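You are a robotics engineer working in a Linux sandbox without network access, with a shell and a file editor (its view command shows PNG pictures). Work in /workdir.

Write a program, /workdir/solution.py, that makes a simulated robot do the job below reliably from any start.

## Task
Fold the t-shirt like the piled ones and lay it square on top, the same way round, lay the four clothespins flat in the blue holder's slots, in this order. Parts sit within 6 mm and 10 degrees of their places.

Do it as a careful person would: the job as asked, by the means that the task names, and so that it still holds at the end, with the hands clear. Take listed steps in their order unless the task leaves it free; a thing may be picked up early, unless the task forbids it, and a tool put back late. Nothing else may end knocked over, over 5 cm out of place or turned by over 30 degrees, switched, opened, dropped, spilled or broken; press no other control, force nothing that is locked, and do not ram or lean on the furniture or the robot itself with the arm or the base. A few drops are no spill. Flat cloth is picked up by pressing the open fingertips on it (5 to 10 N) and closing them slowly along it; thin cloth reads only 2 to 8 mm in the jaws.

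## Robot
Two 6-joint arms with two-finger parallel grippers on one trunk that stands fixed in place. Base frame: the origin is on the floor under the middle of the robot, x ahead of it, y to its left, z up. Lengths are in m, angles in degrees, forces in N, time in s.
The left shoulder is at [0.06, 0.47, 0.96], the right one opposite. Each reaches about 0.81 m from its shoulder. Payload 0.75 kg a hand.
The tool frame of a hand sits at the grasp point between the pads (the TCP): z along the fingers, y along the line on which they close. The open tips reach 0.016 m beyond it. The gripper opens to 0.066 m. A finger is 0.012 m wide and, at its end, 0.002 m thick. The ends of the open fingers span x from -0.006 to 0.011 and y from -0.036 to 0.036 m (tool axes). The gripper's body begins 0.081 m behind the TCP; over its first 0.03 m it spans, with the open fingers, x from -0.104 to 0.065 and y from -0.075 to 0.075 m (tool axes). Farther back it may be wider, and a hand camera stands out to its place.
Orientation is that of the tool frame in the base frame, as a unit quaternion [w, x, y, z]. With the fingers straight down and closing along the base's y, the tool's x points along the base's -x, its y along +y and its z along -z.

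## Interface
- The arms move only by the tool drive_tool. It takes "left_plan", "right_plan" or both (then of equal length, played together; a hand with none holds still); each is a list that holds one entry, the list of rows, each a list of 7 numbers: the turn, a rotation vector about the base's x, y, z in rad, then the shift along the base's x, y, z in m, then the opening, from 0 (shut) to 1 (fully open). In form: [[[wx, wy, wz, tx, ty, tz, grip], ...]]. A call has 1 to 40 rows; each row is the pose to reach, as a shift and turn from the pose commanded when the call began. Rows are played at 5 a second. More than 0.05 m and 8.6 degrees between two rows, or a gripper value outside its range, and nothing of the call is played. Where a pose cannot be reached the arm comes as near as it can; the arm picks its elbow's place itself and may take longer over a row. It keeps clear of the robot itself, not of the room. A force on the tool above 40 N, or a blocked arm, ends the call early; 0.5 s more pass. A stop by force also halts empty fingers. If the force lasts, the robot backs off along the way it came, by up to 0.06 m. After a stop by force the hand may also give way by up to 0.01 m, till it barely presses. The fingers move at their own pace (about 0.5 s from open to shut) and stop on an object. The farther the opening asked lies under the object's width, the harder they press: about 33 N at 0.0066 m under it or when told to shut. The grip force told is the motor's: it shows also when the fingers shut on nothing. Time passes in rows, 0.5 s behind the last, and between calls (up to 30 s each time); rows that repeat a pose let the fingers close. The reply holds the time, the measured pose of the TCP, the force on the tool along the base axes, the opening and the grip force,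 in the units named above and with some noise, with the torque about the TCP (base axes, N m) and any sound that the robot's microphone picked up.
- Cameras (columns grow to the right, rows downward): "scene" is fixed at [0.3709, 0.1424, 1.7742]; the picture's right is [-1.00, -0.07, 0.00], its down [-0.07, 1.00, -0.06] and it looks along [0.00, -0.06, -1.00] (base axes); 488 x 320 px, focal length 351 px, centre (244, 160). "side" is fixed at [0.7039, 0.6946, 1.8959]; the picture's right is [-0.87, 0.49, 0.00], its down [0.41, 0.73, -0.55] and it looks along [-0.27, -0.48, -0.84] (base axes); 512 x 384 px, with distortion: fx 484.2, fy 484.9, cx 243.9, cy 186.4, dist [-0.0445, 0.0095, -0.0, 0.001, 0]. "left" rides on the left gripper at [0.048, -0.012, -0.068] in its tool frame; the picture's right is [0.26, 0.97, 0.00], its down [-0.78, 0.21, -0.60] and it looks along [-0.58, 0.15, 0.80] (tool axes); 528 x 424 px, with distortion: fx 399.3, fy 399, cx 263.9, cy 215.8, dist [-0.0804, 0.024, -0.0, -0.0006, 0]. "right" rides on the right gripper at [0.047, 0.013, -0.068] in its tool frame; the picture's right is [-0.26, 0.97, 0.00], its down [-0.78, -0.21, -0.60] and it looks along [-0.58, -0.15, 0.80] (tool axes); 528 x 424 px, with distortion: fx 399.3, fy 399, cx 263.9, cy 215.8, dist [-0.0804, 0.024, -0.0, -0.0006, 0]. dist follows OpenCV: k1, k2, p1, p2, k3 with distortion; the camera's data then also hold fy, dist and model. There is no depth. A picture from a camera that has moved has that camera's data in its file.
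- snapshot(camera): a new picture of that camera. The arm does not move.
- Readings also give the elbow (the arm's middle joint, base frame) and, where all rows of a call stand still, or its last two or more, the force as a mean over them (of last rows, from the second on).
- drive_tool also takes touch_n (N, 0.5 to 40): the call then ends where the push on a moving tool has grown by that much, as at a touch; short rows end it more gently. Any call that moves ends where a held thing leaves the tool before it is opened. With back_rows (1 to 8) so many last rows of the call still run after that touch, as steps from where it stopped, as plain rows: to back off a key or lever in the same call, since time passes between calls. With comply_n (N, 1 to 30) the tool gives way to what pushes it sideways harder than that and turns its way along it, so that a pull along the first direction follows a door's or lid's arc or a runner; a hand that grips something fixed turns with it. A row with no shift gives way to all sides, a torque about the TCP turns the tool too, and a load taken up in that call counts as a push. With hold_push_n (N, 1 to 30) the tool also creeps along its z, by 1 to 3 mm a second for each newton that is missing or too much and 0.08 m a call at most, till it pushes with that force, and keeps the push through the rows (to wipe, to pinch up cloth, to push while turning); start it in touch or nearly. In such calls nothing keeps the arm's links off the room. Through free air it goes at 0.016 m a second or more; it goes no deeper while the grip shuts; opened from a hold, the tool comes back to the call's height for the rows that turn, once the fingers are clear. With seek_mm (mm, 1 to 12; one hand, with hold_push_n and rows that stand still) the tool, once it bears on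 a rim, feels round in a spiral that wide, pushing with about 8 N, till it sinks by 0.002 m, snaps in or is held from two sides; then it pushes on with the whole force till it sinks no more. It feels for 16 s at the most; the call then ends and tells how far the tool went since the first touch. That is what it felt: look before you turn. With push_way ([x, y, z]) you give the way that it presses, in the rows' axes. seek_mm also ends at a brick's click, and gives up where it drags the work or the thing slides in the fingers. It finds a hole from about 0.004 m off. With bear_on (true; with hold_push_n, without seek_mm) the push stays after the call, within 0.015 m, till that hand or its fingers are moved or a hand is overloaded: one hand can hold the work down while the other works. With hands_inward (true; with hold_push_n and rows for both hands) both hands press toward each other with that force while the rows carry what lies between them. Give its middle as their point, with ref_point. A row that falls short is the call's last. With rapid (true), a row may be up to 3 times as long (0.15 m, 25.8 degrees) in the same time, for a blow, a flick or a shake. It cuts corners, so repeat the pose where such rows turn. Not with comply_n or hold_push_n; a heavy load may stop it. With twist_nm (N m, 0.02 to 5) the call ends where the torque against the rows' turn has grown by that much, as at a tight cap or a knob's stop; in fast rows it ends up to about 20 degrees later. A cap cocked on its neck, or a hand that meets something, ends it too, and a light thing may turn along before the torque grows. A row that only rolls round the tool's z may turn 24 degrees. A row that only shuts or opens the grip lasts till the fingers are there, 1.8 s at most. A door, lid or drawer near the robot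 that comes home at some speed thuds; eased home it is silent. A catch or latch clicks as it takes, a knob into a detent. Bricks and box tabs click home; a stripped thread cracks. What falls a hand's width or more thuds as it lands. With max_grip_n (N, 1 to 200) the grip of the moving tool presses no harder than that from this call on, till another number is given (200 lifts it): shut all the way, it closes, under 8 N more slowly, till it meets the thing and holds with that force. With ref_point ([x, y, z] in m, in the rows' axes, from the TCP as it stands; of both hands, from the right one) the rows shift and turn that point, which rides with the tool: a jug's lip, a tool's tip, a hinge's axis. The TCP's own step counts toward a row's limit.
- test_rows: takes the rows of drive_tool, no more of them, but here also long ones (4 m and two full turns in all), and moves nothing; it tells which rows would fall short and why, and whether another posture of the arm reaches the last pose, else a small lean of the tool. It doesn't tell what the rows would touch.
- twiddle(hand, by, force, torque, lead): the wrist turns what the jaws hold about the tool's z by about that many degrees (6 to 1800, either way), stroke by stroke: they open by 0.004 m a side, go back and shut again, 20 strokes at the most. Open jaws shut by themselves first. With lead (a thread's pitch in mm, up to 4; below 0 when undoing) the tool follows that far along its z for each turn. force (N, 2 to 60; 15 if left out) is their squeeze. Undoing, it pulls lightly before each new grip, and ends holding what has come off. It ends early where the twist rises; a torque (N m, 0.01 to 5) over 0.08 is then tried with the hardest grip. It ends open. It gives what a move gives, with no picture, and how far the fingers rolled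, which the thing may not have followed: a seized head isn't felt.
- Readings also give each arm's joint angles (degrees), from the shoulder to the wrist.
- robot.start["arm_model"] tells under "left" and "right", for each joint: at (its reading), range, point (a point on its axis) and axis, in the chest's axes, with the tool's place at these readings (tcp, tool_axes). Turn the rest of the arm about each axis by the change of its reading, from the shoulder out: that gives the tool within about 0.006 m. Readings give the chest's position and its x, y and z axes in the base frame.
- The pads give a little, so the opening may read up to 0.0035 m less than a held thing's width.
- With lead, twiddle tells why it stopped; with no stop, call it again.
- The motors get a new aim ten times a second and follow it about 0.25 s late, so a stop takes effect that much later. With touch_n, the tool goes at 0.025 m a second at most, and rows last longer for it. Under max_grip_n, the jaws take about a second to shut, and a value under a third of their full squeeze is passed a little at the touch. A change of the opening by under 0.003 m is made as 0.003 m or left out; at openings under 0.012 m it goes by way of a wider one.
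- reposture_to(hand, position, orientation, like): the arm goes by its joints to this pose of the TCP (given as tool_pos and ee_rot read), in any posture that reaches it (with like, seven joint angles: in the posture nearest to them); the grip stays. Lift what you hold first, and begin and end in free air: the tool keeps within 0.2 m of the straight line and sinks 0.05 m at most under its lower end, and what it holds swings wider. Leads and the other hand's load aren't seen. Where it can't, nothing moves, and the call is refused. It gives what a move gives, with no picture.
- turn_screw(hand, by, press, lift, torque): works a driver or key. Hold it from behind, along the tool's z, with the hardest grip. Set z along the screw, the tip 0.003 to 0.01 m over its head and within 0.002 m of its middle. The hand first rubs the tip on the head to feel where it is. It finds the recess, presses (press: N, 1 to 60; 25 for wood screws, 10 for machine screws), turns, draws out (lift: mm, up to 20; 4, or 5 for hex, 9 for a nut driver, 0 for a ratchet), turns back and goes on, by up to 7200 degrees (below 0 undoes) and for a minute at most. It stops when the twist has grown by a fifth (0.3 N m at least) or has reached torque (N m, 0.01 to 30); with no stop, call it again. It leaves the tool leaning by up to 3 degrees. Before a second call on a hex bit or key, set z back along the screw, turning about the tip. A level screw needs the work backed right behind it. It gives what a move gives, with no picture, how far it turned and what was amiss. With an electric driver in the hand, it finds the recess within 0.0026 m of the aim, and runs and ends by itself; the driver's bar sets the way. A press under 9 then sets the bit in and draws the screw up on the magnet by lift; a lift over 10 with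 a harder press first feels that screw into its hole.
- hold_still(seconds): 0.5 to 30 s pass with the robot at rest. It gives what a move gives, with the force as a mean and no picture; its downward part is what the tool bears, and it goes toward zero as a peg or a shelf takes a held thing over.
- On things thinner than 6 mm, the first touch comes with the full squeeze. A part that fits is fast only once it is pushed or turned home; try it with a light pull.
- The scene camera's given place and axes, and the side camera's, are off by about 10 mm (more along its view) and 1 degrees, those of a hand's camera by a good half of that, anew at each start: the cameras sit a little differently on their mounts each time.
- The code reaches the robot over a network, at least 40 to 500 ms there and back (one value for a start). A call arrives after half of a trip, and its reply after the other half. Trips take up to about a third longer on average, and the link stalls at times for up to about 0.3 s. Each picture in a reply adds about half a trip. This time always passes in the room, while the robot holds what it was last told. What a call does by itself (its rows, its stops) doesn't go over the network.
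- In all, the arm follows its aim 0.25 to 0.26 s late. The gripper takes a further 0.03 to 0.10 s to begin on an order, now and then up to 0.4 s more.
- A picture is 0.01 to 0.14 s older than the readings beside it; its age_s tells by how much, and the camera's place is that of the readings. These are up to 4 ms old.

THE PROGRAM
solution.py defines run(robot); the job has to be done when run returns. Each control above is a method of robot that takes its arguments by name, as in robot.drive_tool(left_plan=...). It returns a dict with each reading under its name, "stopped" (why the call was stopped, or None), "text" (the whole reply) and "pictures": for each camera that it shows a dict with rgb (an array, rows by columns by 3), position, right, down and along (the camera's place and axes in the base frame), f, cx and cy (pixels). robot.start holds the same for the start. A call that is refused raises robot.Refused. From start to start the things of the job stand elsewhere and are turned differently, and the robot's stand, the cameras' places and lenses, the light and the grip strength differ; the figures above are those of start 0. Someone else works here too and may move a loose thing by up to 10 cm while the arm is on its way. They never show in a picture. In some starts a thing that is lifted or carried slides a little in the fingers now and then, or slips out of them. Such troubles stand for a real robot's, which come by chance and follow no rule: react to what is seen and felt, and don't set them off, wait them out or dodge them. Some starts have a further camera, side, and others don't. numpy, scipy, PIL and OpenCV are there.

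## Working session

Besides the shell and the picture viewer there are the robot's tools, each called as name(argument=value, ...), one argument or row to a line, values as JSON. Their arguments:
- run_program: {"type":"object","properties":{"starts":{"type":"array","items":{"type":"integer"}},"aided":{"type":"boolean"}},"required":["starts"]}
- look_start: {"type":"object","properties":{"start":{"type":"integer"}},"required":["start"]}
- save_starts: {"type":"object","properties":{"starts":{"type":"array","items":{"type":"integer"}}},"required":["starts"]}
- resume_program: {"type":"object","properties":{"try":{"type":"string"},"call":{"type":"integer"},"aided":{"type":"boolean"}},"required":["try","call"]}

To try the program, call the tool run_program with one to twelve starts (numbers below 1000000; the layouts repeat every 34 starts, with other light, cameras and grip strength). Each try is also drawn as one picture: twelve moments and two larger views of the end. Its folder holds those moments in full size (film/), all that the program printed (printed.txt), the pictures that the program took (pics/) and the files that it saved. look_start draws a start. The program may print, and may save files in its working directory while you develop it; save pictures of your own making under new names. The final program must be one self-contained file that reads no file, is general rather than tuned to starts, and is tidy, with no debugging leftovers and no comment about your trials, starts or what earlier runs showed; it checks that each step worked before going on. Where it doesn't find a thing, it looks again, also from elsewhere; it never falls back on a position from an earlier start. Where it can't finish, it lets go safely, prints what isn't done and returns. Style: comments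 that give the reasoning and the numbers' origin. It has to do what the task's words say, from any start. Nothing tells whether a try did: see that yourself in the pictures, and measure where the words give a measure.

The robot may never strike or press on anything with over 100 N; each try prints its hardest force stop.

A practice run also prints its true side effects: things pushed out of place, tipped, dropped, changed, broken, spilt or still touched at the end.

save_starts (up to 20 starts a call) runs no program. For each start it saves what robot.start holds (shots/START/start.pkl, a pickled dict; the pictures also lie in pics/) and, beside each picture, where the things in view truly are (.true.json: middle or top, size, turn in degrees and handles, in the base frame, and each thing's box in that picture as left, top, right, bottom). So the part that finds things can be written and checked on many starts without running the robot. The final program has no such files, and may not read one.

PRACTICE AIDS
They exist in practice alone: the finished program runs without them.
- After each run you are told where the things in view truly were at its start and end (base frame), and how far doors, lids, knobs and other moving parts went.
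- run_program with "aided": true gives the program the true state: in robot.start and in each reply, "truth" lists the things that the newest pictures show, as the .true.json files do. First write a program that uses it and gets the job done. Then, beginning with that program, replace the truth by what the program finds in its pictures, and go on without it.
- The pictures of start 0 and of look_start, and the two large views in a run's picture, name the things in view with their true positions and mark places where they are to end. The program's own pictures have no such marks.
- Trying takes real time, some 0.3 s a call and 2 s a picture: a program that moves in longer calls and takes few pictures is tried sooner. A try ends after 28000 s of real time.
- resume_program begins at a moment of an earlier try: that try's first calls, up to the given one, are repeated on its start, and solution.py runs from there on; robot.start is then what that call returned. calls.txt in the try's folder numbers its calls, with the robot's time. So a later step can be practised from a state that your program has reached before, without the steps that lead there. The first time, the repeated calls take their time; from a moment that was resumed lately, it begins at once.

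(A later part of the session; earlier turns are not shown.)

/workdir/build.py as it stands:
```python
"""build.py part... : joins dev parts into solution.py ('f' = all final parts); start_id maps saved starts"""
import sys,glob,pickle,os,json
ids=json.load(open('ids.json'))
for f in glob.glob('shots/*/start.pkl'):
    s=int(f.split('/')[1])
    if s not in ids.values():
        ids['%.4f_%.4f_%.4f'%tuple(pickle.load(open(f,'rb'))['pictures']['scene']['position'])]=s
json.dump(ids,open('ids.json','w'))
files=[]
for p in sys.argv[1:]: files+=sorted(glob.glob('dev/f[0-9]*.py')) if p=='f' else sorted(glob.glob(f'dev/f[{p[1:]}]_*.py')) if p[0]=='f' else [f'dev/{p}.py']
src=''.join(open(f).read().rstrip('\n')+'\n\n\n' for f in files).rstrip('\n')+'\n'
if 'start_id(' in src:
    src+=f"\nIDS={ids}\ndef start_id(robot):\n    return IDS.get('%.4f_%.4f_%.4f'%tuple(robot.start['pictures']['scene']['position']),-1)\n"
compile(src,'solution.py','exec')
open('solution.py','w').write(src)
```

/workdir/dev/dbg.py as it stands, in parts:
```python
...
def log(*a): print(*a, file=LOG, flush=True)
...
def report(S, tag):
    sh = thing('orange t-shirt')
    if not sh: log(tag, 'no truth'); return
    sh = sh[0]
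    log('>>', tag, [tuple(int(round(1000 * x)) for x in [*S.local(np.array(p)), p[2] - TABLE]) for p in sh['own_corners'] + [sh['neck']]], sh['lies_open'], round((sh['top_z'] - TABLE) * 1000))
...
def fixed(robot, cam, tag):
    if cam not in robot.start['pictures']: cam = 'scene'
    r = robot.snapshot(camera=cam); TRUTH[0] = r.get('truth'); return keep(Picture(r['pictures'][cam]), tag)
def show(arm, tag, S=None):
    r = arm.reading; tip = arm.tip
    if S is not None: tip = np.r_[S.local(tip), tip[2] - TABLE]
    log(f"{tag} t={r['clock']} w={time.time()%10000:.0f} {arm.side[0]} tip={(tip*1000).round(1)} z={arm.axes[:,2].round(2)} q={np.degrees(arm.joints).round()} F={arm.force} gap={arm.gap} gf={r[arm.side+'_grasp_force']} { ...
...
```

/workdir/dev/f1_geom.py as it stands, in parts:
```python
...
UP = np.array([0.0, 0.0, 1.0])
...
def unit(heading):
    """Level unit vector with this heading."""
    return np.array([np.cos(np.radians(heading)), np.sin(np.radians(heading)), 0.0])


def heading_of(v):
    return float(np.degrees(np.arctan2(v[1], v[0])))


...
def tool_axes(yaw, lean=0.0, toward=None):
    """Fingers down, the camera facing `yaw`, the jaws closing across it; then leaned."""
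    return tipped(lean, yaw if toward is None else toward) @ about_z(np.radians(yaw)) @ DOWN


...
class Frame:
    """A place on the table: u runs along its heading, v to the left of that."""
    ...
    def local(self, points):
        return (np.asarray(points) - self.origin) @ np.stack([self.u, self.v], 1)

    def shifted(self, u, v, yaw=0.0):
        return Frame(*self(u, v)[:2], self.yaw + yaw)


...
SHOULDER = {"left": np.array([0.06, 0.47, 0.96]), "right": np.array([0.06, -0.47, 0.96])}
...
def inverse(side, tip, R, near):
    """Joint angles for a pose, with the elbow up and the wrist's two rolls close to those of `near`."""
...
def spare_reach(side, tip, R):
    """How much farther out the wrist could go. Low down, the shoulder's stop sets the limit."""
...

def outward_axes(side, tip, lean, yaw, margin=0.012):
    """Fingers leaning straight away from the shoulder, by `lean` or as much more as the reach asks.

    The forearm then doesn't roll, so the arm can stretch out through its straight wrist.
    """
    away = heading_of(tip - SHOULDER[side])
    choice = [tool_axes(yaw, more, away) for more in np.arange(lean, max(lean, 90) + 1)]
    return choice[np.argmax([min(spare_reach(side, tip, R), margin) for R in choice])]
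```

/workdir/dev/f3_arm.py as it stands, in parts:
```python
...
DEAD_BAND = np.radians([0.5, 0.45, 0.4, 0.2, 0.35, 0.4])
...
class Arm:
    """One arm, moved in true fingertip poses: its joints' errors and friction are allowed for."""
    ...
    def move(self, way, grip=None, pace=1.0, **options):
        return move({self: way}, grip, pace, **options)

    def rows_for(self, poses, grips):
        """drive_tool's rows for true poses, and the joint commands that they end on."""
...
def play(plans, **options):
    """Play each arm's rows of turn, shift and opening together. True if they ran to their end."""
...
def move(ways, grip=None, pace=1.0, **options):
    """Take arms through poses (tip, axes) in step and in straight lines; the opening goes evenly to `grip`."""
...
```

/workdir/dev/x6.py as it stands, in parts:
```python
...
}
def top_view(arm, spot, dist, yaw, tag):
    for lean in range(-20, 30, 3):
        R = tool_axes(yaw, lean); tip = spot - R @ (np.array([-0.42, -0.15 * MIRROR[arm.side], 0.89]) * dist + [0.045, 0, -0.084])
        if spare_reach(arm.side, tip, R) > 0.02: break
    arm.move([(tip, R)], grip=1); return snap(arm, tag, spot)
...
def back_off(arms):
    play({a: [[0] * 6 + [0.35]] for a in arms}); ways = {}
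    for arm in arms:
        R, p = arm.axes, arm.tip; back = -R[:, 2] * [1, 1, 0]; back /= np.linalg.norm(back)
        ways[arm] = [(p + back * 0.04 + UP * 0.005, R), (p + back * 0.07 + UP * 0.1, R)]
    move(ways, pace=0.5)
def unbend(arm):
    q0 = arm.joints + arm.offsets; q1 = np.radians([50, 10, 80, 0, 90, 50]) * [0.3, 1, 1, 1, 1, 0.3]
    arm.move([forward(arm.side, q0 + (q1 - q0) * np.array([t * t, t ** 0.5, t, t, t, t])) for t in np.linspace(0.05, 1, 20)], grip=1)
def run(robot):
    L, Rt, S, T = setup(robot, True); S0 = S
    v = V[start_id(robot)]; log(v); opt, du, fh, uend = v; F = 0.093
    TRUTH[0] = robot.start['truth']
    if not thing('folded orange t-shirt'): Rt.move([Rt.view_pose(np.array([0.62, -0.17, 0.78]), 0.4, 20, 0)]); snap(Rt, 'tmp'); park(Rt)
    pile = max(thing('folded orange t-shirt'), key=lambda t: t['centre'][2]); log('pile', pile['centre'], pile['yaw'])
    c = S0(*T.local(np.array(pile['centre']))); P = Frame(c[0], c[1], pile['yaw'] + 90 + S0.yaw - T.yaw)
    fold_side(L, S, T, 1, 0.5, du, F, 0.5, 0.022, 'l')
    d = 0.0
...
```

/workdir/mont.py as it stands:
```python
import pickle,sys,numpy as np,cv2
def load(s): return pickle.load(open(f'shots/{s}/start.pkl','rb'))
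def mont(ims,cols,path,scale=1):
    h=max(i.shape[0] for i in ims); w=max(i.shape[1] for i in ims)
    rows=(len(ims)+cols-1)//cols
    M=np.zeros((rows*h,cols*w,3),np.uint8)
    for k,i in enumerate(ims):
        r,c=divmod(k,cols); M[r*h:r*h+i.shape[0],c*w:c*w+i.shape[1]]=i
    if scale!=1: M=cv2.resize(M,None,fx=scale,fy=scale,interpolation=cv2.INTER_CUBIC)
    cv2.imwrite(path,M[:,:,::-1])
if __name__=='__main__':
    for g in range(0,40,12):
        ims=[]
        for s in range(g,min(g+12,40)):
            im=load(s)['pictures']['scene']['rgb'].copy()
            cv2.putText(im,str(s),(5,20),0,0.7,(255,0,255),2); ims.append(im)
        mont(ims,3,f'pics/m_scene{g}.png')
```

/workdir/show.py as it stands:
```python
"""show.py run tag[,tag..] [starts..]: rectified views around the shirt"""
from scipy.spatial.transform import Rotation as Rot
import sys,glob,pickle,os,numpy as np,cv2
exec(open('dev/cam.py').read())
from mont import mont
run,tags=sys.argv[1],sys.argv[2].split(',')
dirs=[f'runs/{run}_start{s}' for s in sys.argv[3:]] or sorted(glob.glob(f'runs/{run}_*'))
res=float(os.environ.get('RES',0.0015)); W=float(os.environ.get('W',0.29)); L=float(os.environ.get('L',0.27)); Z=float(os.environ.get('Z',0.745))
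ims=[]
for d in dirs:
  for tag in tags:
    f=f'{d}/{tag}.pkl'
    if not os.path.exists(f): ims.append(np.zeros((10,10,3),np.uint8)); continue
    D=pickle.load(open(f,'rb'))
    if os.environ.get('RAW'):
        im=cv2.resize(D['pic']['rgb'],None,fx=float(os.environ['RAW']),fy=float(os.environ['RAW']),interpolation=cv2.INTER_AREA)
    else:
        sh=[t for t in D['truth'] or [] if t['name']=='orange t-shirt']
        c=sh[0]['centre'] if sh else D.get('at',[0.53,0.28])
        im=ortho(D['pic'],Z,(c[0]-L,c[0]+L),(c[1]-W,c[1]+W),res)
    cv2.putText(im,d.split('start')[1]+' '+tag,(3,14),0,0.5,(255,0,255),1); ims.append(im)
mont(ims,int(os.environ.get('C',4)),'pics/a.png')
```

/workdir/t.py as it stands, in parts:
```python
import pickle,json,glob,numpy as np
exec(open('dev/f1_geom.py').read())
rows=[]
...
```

View /workdir/pics/a.png

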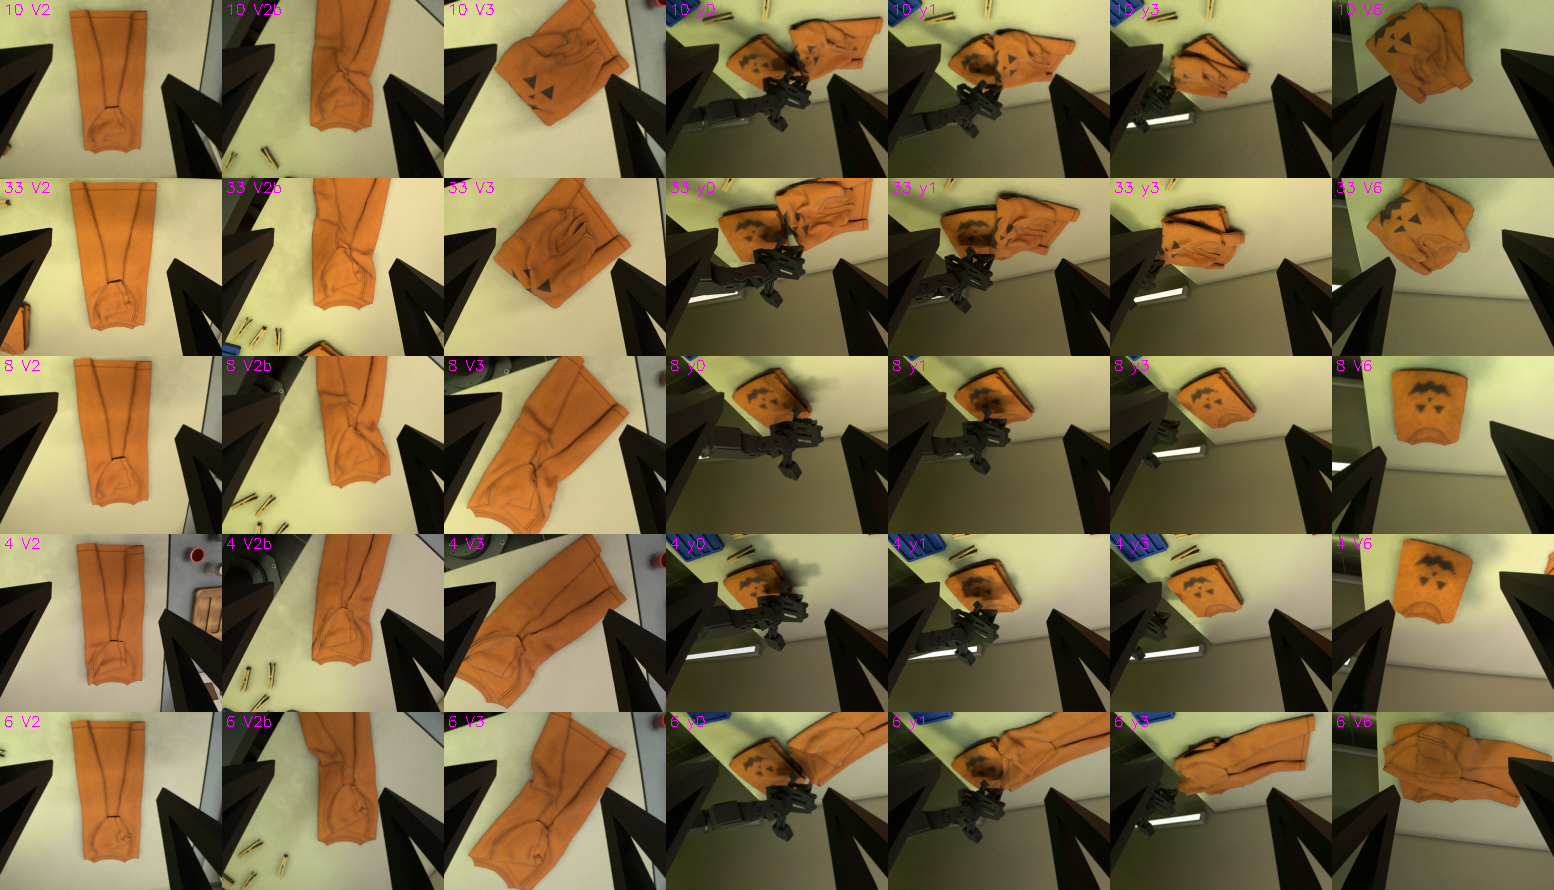

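```bash
cd /workdir; RAW=0.42 C=7 python3 show.py 014 V2b,V3,y0,y2,y4,V5,V6 3 9 2 10 33; for s in 3 9 2; do echo $s; sed -n '/^edge/,$p' runs/014_start$s/log.txt | grep -E "^(edge|pinch|s2|   SHORT|A |laid)"  | sed 's/ w=[0-9]*//; s/ z=\[[^]]*\]//' | cut -c1-150; done; grep -h -A1 -E "^(press)" runs/014_start{10,33,2}/log.txt | awk 'NR%1==0' | grep -E "r tip" | sed 's/ w=[0-9]*//' | cut -c1-170
```

```text
3
edge 0.007574351638387886 -0.01245627129743572
pinch t=150.3 l tip=[ 17.9 -15.9   6.2] q=[54. 43. 84. -5. 58. 39.] F=[ 0.5 -1.8  7.8] gap=0.0027 gf=26.1 
s2 t=191.4 r tip=[26.1 85.3 13.3] q=[62. 64. 48. 14. 28. 47.] F=[-1.5 -6.1  3.7] gap=0.0068 gf=26.1 
pinch t=205.3 l tip=[ 23.8 -53.5   7.4] q=[  32.   51.   68.   -3.   69. -125.] F=[ 2.2 -1.   8.5] gap=0.0068 gf=10.5 
A [-0.02  0.03] 30.0 16.327702352993754
laid t=228.8 l tip=[-99.2  70.6  80.5] q=[ 56.  64.  48.  10.  10. -68.] F=[ 4.4 -5.   1. ] gap=0.0042 gf=25.6 
laid t=228.8 r tip=[-108.   -76.4   80.9] q=[ 18.  22. 123.   4. -12. -80.] F=[-1.5  3.6  1.4] gap=0.0061 gf=26.1 
9
edge 0.015975397358457863 -0.0655100469874581
pinch t=125.3 l tip=[ 22.2 -65.    6.6] q=[29. 46. 77. -8. 62. 57.] F=[-0.5  0.4  6.1] gap=0.0033 gf=27.1 
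s2 t=168.6 r tip=[52.6 99.2 15.3] q=[67. 71. 35.  5. 34. 52.] F=[-3.2 -8.8  2.8] gap=0.0033 gf=26.9 
pinch t=182.4 l tip=[  25.6 -191.6    8. ] q=[  22.   62.   46.   -9.   71. -135.] F=[-1.1  1.2  7.7] gap=0.0033 gf=27.1 
A [ 0. -0.] 4.0 3.038929572723035
   SHORT left 0.09 [ 0.387 -0.058  0.812]  ["left n: row 6 (row 6: the arm can't take that pose from this posture; short by 0.004 m and 1.0 degre"]
   SHORT right 0.088 [ 0.408 -0.353  0.812]  ["left n: row 6 (row 6: the arm can't take that pose from this posture; short by 0.004 m and 1.0 degre"]
laid t=202.3 l tip=[-55.8 146.5 147.4] q=[ 55.  35.  88.  -3.   1. -73.] F=[ 2.  -4.7  0. ] gap=0.0033 gf=26.8 
laid t=202.3 r tip=[ -53.4 -146.7  143.3] q=[ 18.   1. 136.  -4.  -3. -55.] F=[-0.2  1.1  2. ] gap=0.0033 gf=26.6 
2
edge 0.008041289732473698 -0.014961838371345987
pinch t=133.7 l tip=[  8.4 -20.2   2.1] q=[ 53.  45.  81. -12.  56.  37.] F=[-1.1  2.4  7.1] gap=0.0023 gf=30.9 
s2 t=171.6 r tip=[27.5 64.3 16.8] q=[63. 65. 46.  0. 32. 60.] F=[-0.6 -3.   2.2] gap=0.0059 gf=30.7 
pinch t=180.5 l tip=[ 19.4 -58.5   7.9] q=[  38.   51.   67.  -10.   67. -131.] F=[0.5 1.  6.2] gap=0.0086 gf=18.9 
A [-0.02  0.01] 32.0 -1.7877950529630118
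   SHORT right 0.03 [ 0.504 -0.054  1.02 ]  []
laid t=204.2 l tip=[-102.4   67.7   79.1] q=[ 54.  59.  55.   1.   9. -72.] F=[ 1.7 -2.   2. ] gap=0.0062 gf=10.6 
laid t=204.2 r tip=[-108.5  -64.6   85. ] q=[ 25.  32. 101.  -4.   3. -73.] F=[ 1.3  2.  -0.1] gap=0.0055 gf=31.1 
press t=201.3 r tip=[-9.7 -9.2 53.5] z=[ 0.02  0.02 -1.  ] q=[ 28.  57.  46.  -2.  73. -23.] F=[-0.5 -0.1  5.2] gap=0.0659 gf=0.1 
slid t=204.4 r tip=[-14.8  -8.9  54.2] z=[ 0.02 -0.01 -1.  ] q=[29. 57. 47. -3. 74. 11.] F=[-3.  -2.9  1.8] gap=0.0659 gf=0.1 
press t=183.3 r tip=[-1.1 -8.3 53.7] z=[ 0.15  0.28 -0.95] q=[ 27.  57.  47.  13.  62. -42.] F=[ 1.4 -0.2  6.9] gap=0.064 gf=0.3 
slid t=188.2 r tip=[-3.2 -4.4 53.2] z=[ 0.32 -0.04 -0.95] q=[ 35.  59.  43. -13.  65.  39.] F=[-6.8 -6.3  4.8] gap=0.0637 gf=0.0 
press t=235.0 r tip=[-27.8   8.2  54.3] z=[ 0.4   0.44 -0.8 ] q=[ 27.  55.  57.  20.  37. -33.] F=[ 0.  -0.5  4.9] gap=0.0659 gf=0.0 
slid t=238.4 r tip=[-13.7  10.2  53.7] z=[ 0.58  0.14 -0.8 ] q=[ 34.  59.  49. -20.  42.  32.] F=[-5.5 -2.6  4.5] gap=0.0655 gf=0.2 
```

View /workdir/pics/a.png

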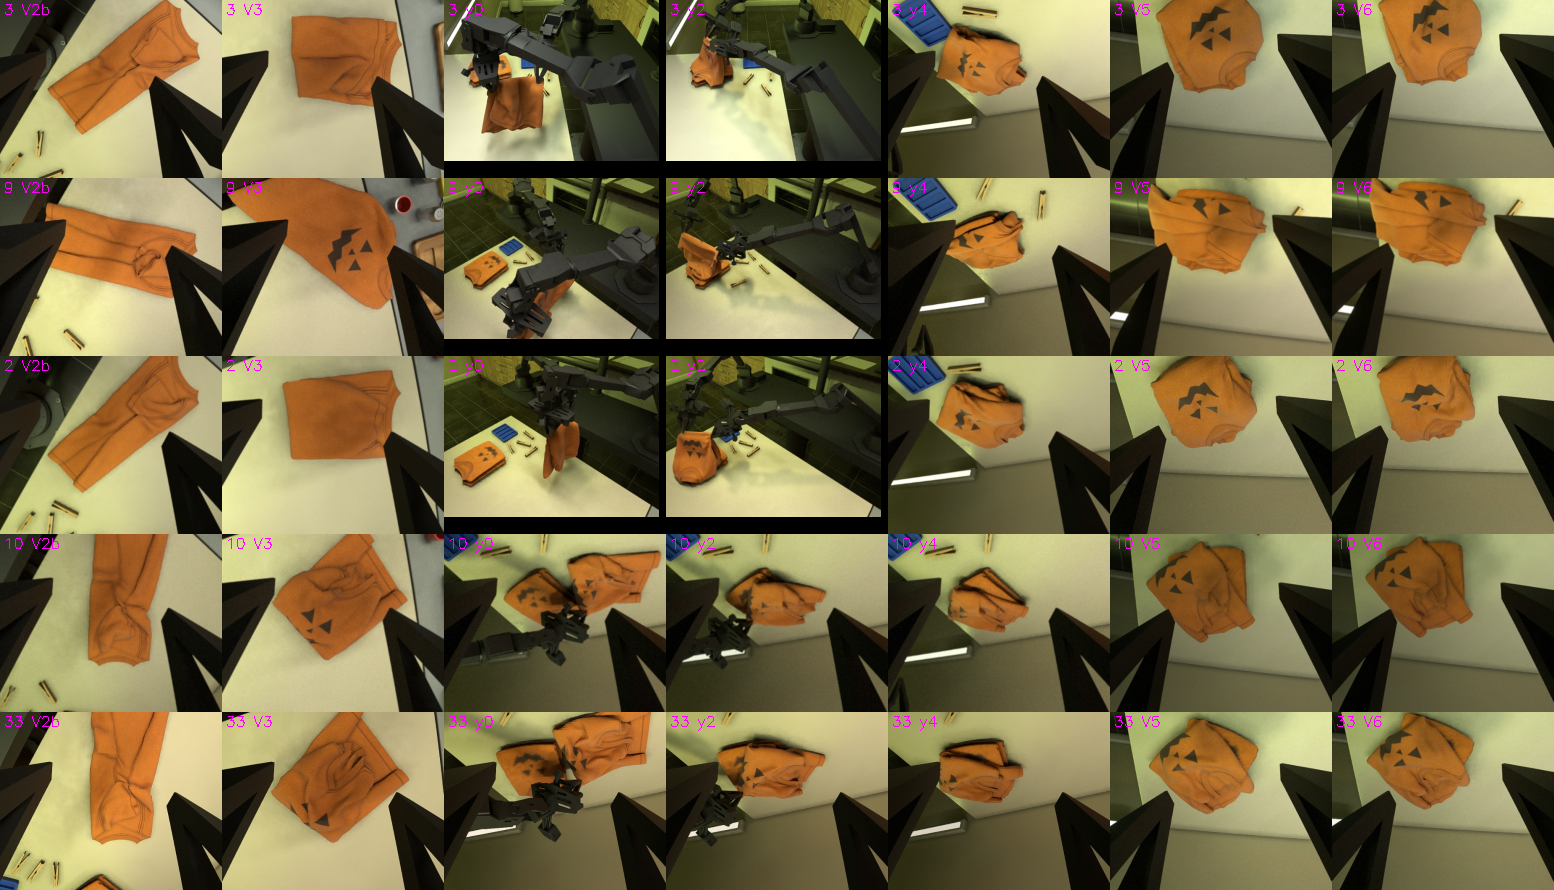

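```bash
cd /workdir
Z=0.795 C=4 RES=0.001 W=0.19 L=0.19 python3 show.py 014 V4,y4,V5,V6 3 2; grep -h -E "^>> V[456]|blob" runs/014_start{3,2}/log.txt | cut -c1-150
```

```text
  blob [0.292 0.294 0.74 ] 0.8 len 0.435 wid 0.179 fill 0.91
  blob [0.329 0.085 0.74 ] 67.4 len 0.421 wid 0.19 fill 0.84
  blob [0.41  0.275 0.74 ] 67.4 len 0.23 wid 0.188 fill 0.82
  blob [0.451 0.166 0.74 ] 103.6 len 0.228 wid 0.193 fill 0.83
>> V4 [(149, 56, 14), (48, 111, 23), (167, 99, 11), (71, 89, 9), (110, 163, 2)] 0.27 57
>> V5 [(-44, 102, 25), (21, -60, 53), (-3, 46, 43), (-50, 8, 47), (44, 80, 43)] 0.32 84
>> V6 [(-44, 96, 21), (23, -68, 52), (2, 40, 43), (-49, 3, 46), (50, 69, 43)] 0.32 77
  blob [0.325 0.335 0.74 ] 0.1 len 0.434 wid 0.178 fill 0.86
  blob [0.361 0.108 0.74 ] 72.4 len 0.428 wid 0.179 fill 0.84
  blob [0.429 0.292 0.74 ] 75.7 len 0.231 wid 0.18 fill 0.85
  blob [0.435 0.16  0.74 ] 100.0 len 0.226 wid 0.178 fill 0.84
>> V4 [(71, -9, 16), (70, 25, 22), (111, 73, 15), (37, 61, 9), (70, 123, 2)] 0.26 57
>> V5 [(-27, 73, 46), (28, -37, 45), (41, 19, 43), (7, -1, 45), (59, 50, 43)] 0.31 85
>> V6 [(-22, 74, 43), (27, -41, 44), (42, 15, 42), (9, -5, 45), (64, 45, 44)] 0.29 87
```

View /workdir/pics/a.png

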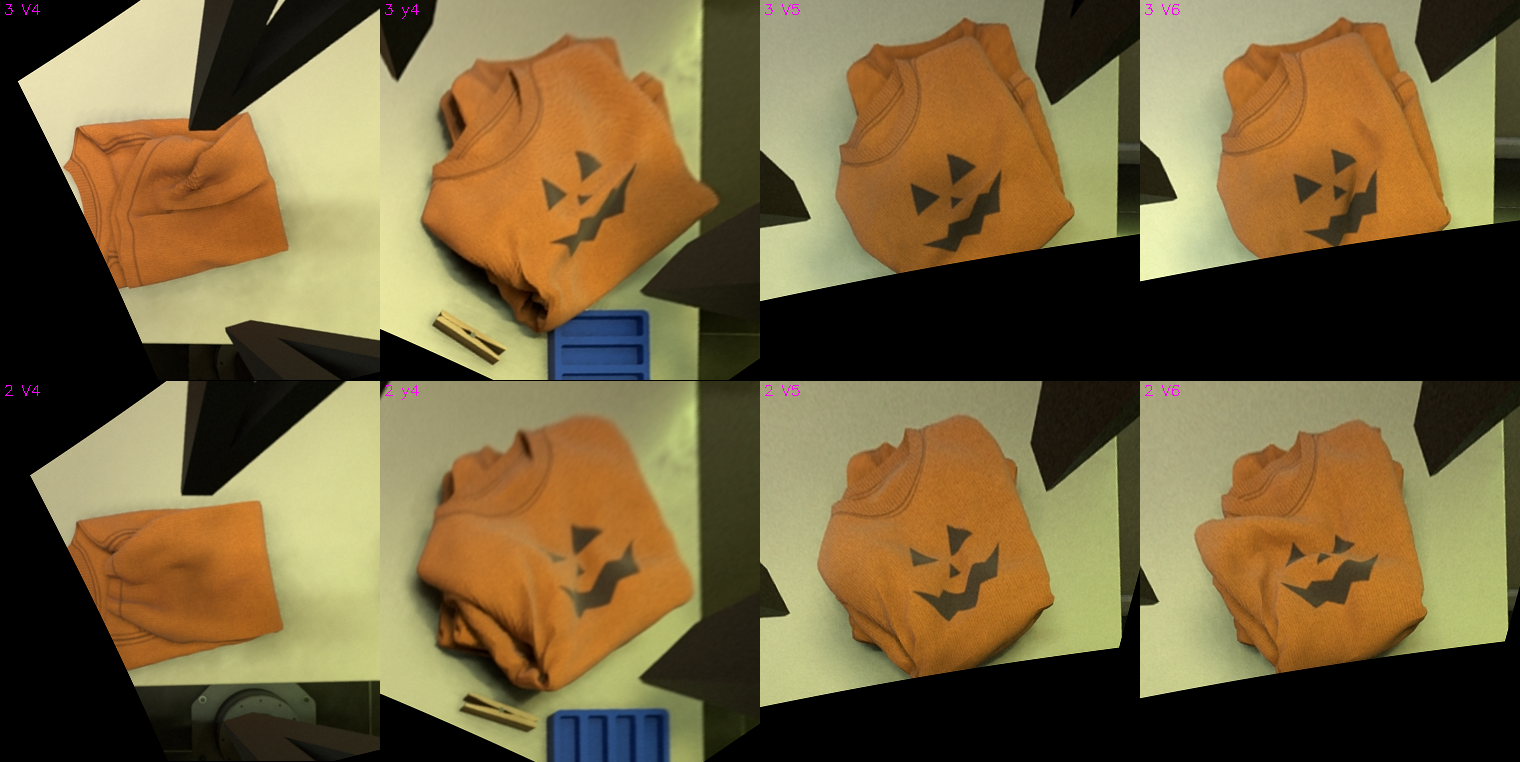

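```bash
cd /workdir; for s in 2 3; do grep -E "^(calib|pile |hang|half)" runs/014_start$s/log.txt | cut -c1-200; done; sed -n '92,101p' runs/014_start2/calls.txt | cut -c1-140; sed -n '95,104p' runs/014_start3/calls.txt | cut -c1-140
```

```text
calib [-2.31 -0.83  0.96  3.52  1.07 -0.06] [ 0.92 -0.14  0.   -0.07 -2.9   0.73] [-3.   4.2] 1.21 [1.2 2.7 1.  1.8 1.7 1.  1.6 2.9 1.8 1.7]
pile [0.66, -0.131, 0.771] -93.0
half 0.06354260752596767 m -83.83462017192149
hang t=183.8 w=2516 l tip=[ 493.5  190.1 1015. ] z=[-0.02  0.01 -1.  ] q=[  35.   37.   41.   -3.  102. -141.] F=[-7.2  4.4 -3.2] gap=0.0082 gf=17.5 
hang t=183.8 w=2516 r tip=[ 366.5  181.6 1005.6] z=[ 0.32  0.68 -0.66] q=[64. 47. 38.  0. 49. 64.] F=[ 0.6  0.3 -3.2] gap=0.0059 gf=30.6 
pile []
calib [ 1.62 -0.49  0.32 -3.21 -1.27 -1.5 ] [ 1.21  0.2  -0.17 -3.8   1.05 -1.31] [-0.9  0.9] -0.67 [1.7 1.4 0.9 3.2 3.9 0.9 2.2 1.7 5.2 1.7]
pile [0.617, -0.207, 0.771] -73.0
half 0.0712440739624462 m -77.6755365873994
hang t=208.6 w=2630 l tip=[ 502.9  204.1 1010.2] z=[-0.03  0.   -1.  ] q=[  29.   37.   42.    4.  104. -135.] F=[-7.8  3.6 -2.7] gap=0.0049 gf=25.9 
hang t=208.6 w=2630 r tip=[ 362.7  176.7 1004.5] z=[ 0.32  0.68 -0.66] q=[64. 44. 42.  4. 44. 67.] F=[ 0.  -0.7 -2.5] gap=0.0065 gf=26.1 
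pile []
92 162.7 s drive_tool
93 166.4 s drive_tool
94 167.7 s drive_tool
95 168.6 s drive_tool
96 168.8 s snapshot
97 170.2 s drive_tool
98 171.6 s drive_tool
99 171.8 s snapshot
100 173.2 s drive_tool
101 174.1 s drive_tool
95 181.7 s drive_tool
96 185.7 s drive_tool
97 187.0 s drive_tool
98 188.0 s drive_tool
99 188.4 s snapshot
100 190.0 s drive_tool
101 191.4 s drive_tool
102 191.8 s snapshot
103 193.5 s drive_tool
104 194.5 s drive_tool
```

```bash
cd /workdir; grep -n -E " 183\.8 s" runs/014_start2/calls.txt; grep -n -E " 208\.6 s" runs/014_start3/calls.txt
python3 - <<'E'
s=open('dev/f1_geom.py').read()
a=s.index('def outward_axes')
s=s[:a]+'''def outward_axes(side, tip, lean, yaw, margin=0.012):
    """Fingers leaning straight away from the shoulder, as near to `lean` as the arm allows.

    The wrist stays bent by 14 degrees or more: straighter, its two rolls line up and the arm balks.
    """
    away, choice = heading_of(tip - SHOULDER[side]), []
    for trial in range(91):
        R = tool_axes(yaw, trial, away)
        spare = min(spare_reach(side, tip, R), margin)
        if spare < 0 or inverse(side, tip, R, np.zeros(6))[4] > np.radians(14):
            choice.append((spare, -abs(trial - lean), trial))
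    return tool_axes(yaw, max(choice)[2], away)
'''
open('dev/f1_geom.py','w').write(s)
E
cat > dev/x7.py <<'E'
import os
def restore(robot):
    rd = dict(robot.start); L, R = Arm(robot, 'left', rd), Arm(robot, 'right', rd); L.grip = R.grip = 0.0
    if rd['clock'] < 195: lo, ro, d, dy, pile, py, o, yaw = [-2.31,-0.83,0.96,3.52,1.07,-0.06], [0.92,-0.14,0,-0.07,-2.9,0.73], (-.003,.0042), 1.21, [0.66,-0.131,0.74], -3, (0.337,0.2505), 0
    else: lo, ro, d, dy, pile, py, o, yaw = [1.62,-0.49,0.32,-3.21,-1.27,-1.5], [1.21,0.2,-0.17,-3.8,1.05,-1.31], (-.0009,.0009), -0.67, [0.617,-0.207,0.74], 17, (0.2975,0.2155), 1.2
    L.offsets, R.offsets = np.radians(lo), np.radians(ro); T = Frame(*o, yaw); S = T.shifted(*d, dy); c = S(*T.local(np.array(pile)))
    return L, R, Frame(c[0], c[1], py + dy), Frame(*pile[:2], py)
def rapid(ways):
    plans = {arm: arm.rows_for(way, [0] * len(way)) for arm, way in ways.items()}; t = arm_t = next(iter(ways)).reading['clock']
    play({a: p[0] for a, p in plans.items()}, rapid=True)
    for arm, (_, command) in plans.items(): arm.slack = np.clip(command - arm.joints, -DEAD_BAND, DEAD_BAND)
    log('  rapid', len(way := next(iter(ways.values()))), round(arm.reading['clock'] - t, 2), arm.reading['stopped'], [l[:160] for l in arm.reading['text'].split('\n') if 'short' in l or 'longer' in l])
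def run(robot):
    L, Rt, P, PT = restore(robot)
    a, b = L.tip, Rt.tip; half = np.linalg.norm((a - b)[:2]) / 2 + 0.003; mid = (a + b) / 2 * [1, 1, 0]; m = heading_of(a - b) - 90
    def pair(mid, z, m, ll, roll, lr):
        pl, pr = (mid * [1, 1, 0] + UP * z + unit(m + 90) * half * sg for sg in (1, -1))
        return (pl, outward_axes('left', pl, ll, m - 90 - roll)), (pr, outward_axes('right', pr, lr, max(m + 90, 0)))
    def go(poses, pace=0.7): move({L: [q[0] for q in poses], Rt: [q[1] for q in poses]}, pace=pace)
    via = P(-0.2, 0); top = 0.782
    go([pair(mid * (1 - t) + via * t, 1.03, m + (P.yaw - m) * t, 40 * t, 0, 50 - 20 * t) for t in np.linspace(0.1, 1, 10)])
    us = 0.1
    while np.linalg.norm((P(us, half) - SHOULDER['left'])[:2]) > 0.78: us -= 0.005
    log('us', us, 'half', half)
    end = -0.105
    trials = {
        'a': [(us - 0.2, 0.25), (us - 0.1, 0.25), (us, 0.25), (us - 0.01, 0.14), (us / 2 + end / 2, 0.07), (end, 0.04)],
        'b': [(us - 0.28, 0.25), (us - 0.14, 0.25), (us, 0.25), (us - 0.01, 0.12), (us / 2 + end / 2, 0.06), (end, 0.04)],
        'c': [(us - 0.26, 0.26), (us - 0.13, 0.26), (us, 0.20), (us - 0.02, 0.08), (end, 0.04)],
        'd': [(us - 0.26, 0.26), (us - 0.13, 0.26), (us, 0.23), (us - 0.08, 0.12), (end, 0.05), (end, 0.04)],
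    }
    for name, way in trials.items():
        go([pair(P(way[0][0], 0), top + way[0][1], P.yaw, 40, 0, 30)]); robot.hold_still(seconds=2)
        poses = [pair(P(u, 0), top + h, P.yaw, 45, 0, 35) for u, h in way[1:]]
        rapid({L: [q[0] for q in poses], Rt: [q[1] for q in poses]}); show(L, name, P); show(Rt, name, P)
        fixed(robot, 'side', name); report(PT, name)
        if name != 'd': go([pair(P(end, 0), top + 0.12, P.yaw, 45, 0, 35), pair(P(end, 0), top + 0.26, P.yaw, 45, 0, 35)])
    back_off([L, Rt]); unbend(L); unbend(Rt); top_view(Rt, P(0, 0, 0.05), 0.42, 25, 'V5'); report(PT, 'V5')
E
python3 - <<'E'
s=open('/workdir/dev/x6.py').read()
a=s.index('def top_view'); b=s.index('def run(')
open('/workdir/dev/xd.py','w').write(s[a:b])
E
python3 build.py f dbg xc xd x7 && python3 -c "import solution"
```

```text
105:105 183.8 s drive_tool
108:108 208.6 s drive_tool
```

```bash
cd /workdir; ls; ls dev runs | head -80; wc -l dev/*.py
```

```text
build.py
crop.py
dev
ids.json
layouts.txt
log.txt
m.py
mont.py
pics
runs
shots
show.py
solution.py
start0
t.py
dev:
base.py
cam.py
dbg.py
e1.py
e2.py
e3.py
e4.py
e5.py
f1_geom.py
f2_cam.py
f3_arm.py
f4_calib.py
kin.py
x1.py
x2.py
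x3.py
x4.py
x5.py
x6.py
x7.py
xc.py
xd.py

runs:
003_start3
004_start2
005_start12
005_start25
005_start3
005_start8
006_start17
006_start18
006_start20
006_start24
006_start30
006_start33
006_start6
006_start9
007_start17
007_start20
007_start30
007_start6
008_start11
008_start29
009_start17
009_start18
009_start20
009_start24
009_start30
009_start33
009_start6
009_start9
010_start17
010_start18
010_start20
010_start24
010_start30
010_start33
010_start6
010_start9
011_start0
011_start18
011_start24
011_start30
011_start33
011_start6
011_start7
011_start9
012_start0
012_start18
012_start24
012_start30
012_start33
012_start6
012_start7
012_start9
013_start0
013_start18
013_start2
  114 dev/base.py
   90 dev/cam.py
   49 dev/dbg.py
   22 dev/e1.py
   53 dev/e2.py
   45 dev/e3.py
   16 dev/e4.py
   26 dev/e5.py
  154 dev/f1_geom.py
  109 dev/f2_cam.py
  127 dev/f3_arm.py
   62 dev/f4_calib.py
   17 dev/kin.py
   44 dev/x1.py
   15 dev/x2.py
   81 dev/x3.py
   31 dev/x4.py
  120 dev/x5.py
  143 dev/x6.py
   38 dev/x7.py
   92 dev/xc.py
   49 dev/xd.py
 1497 total
```

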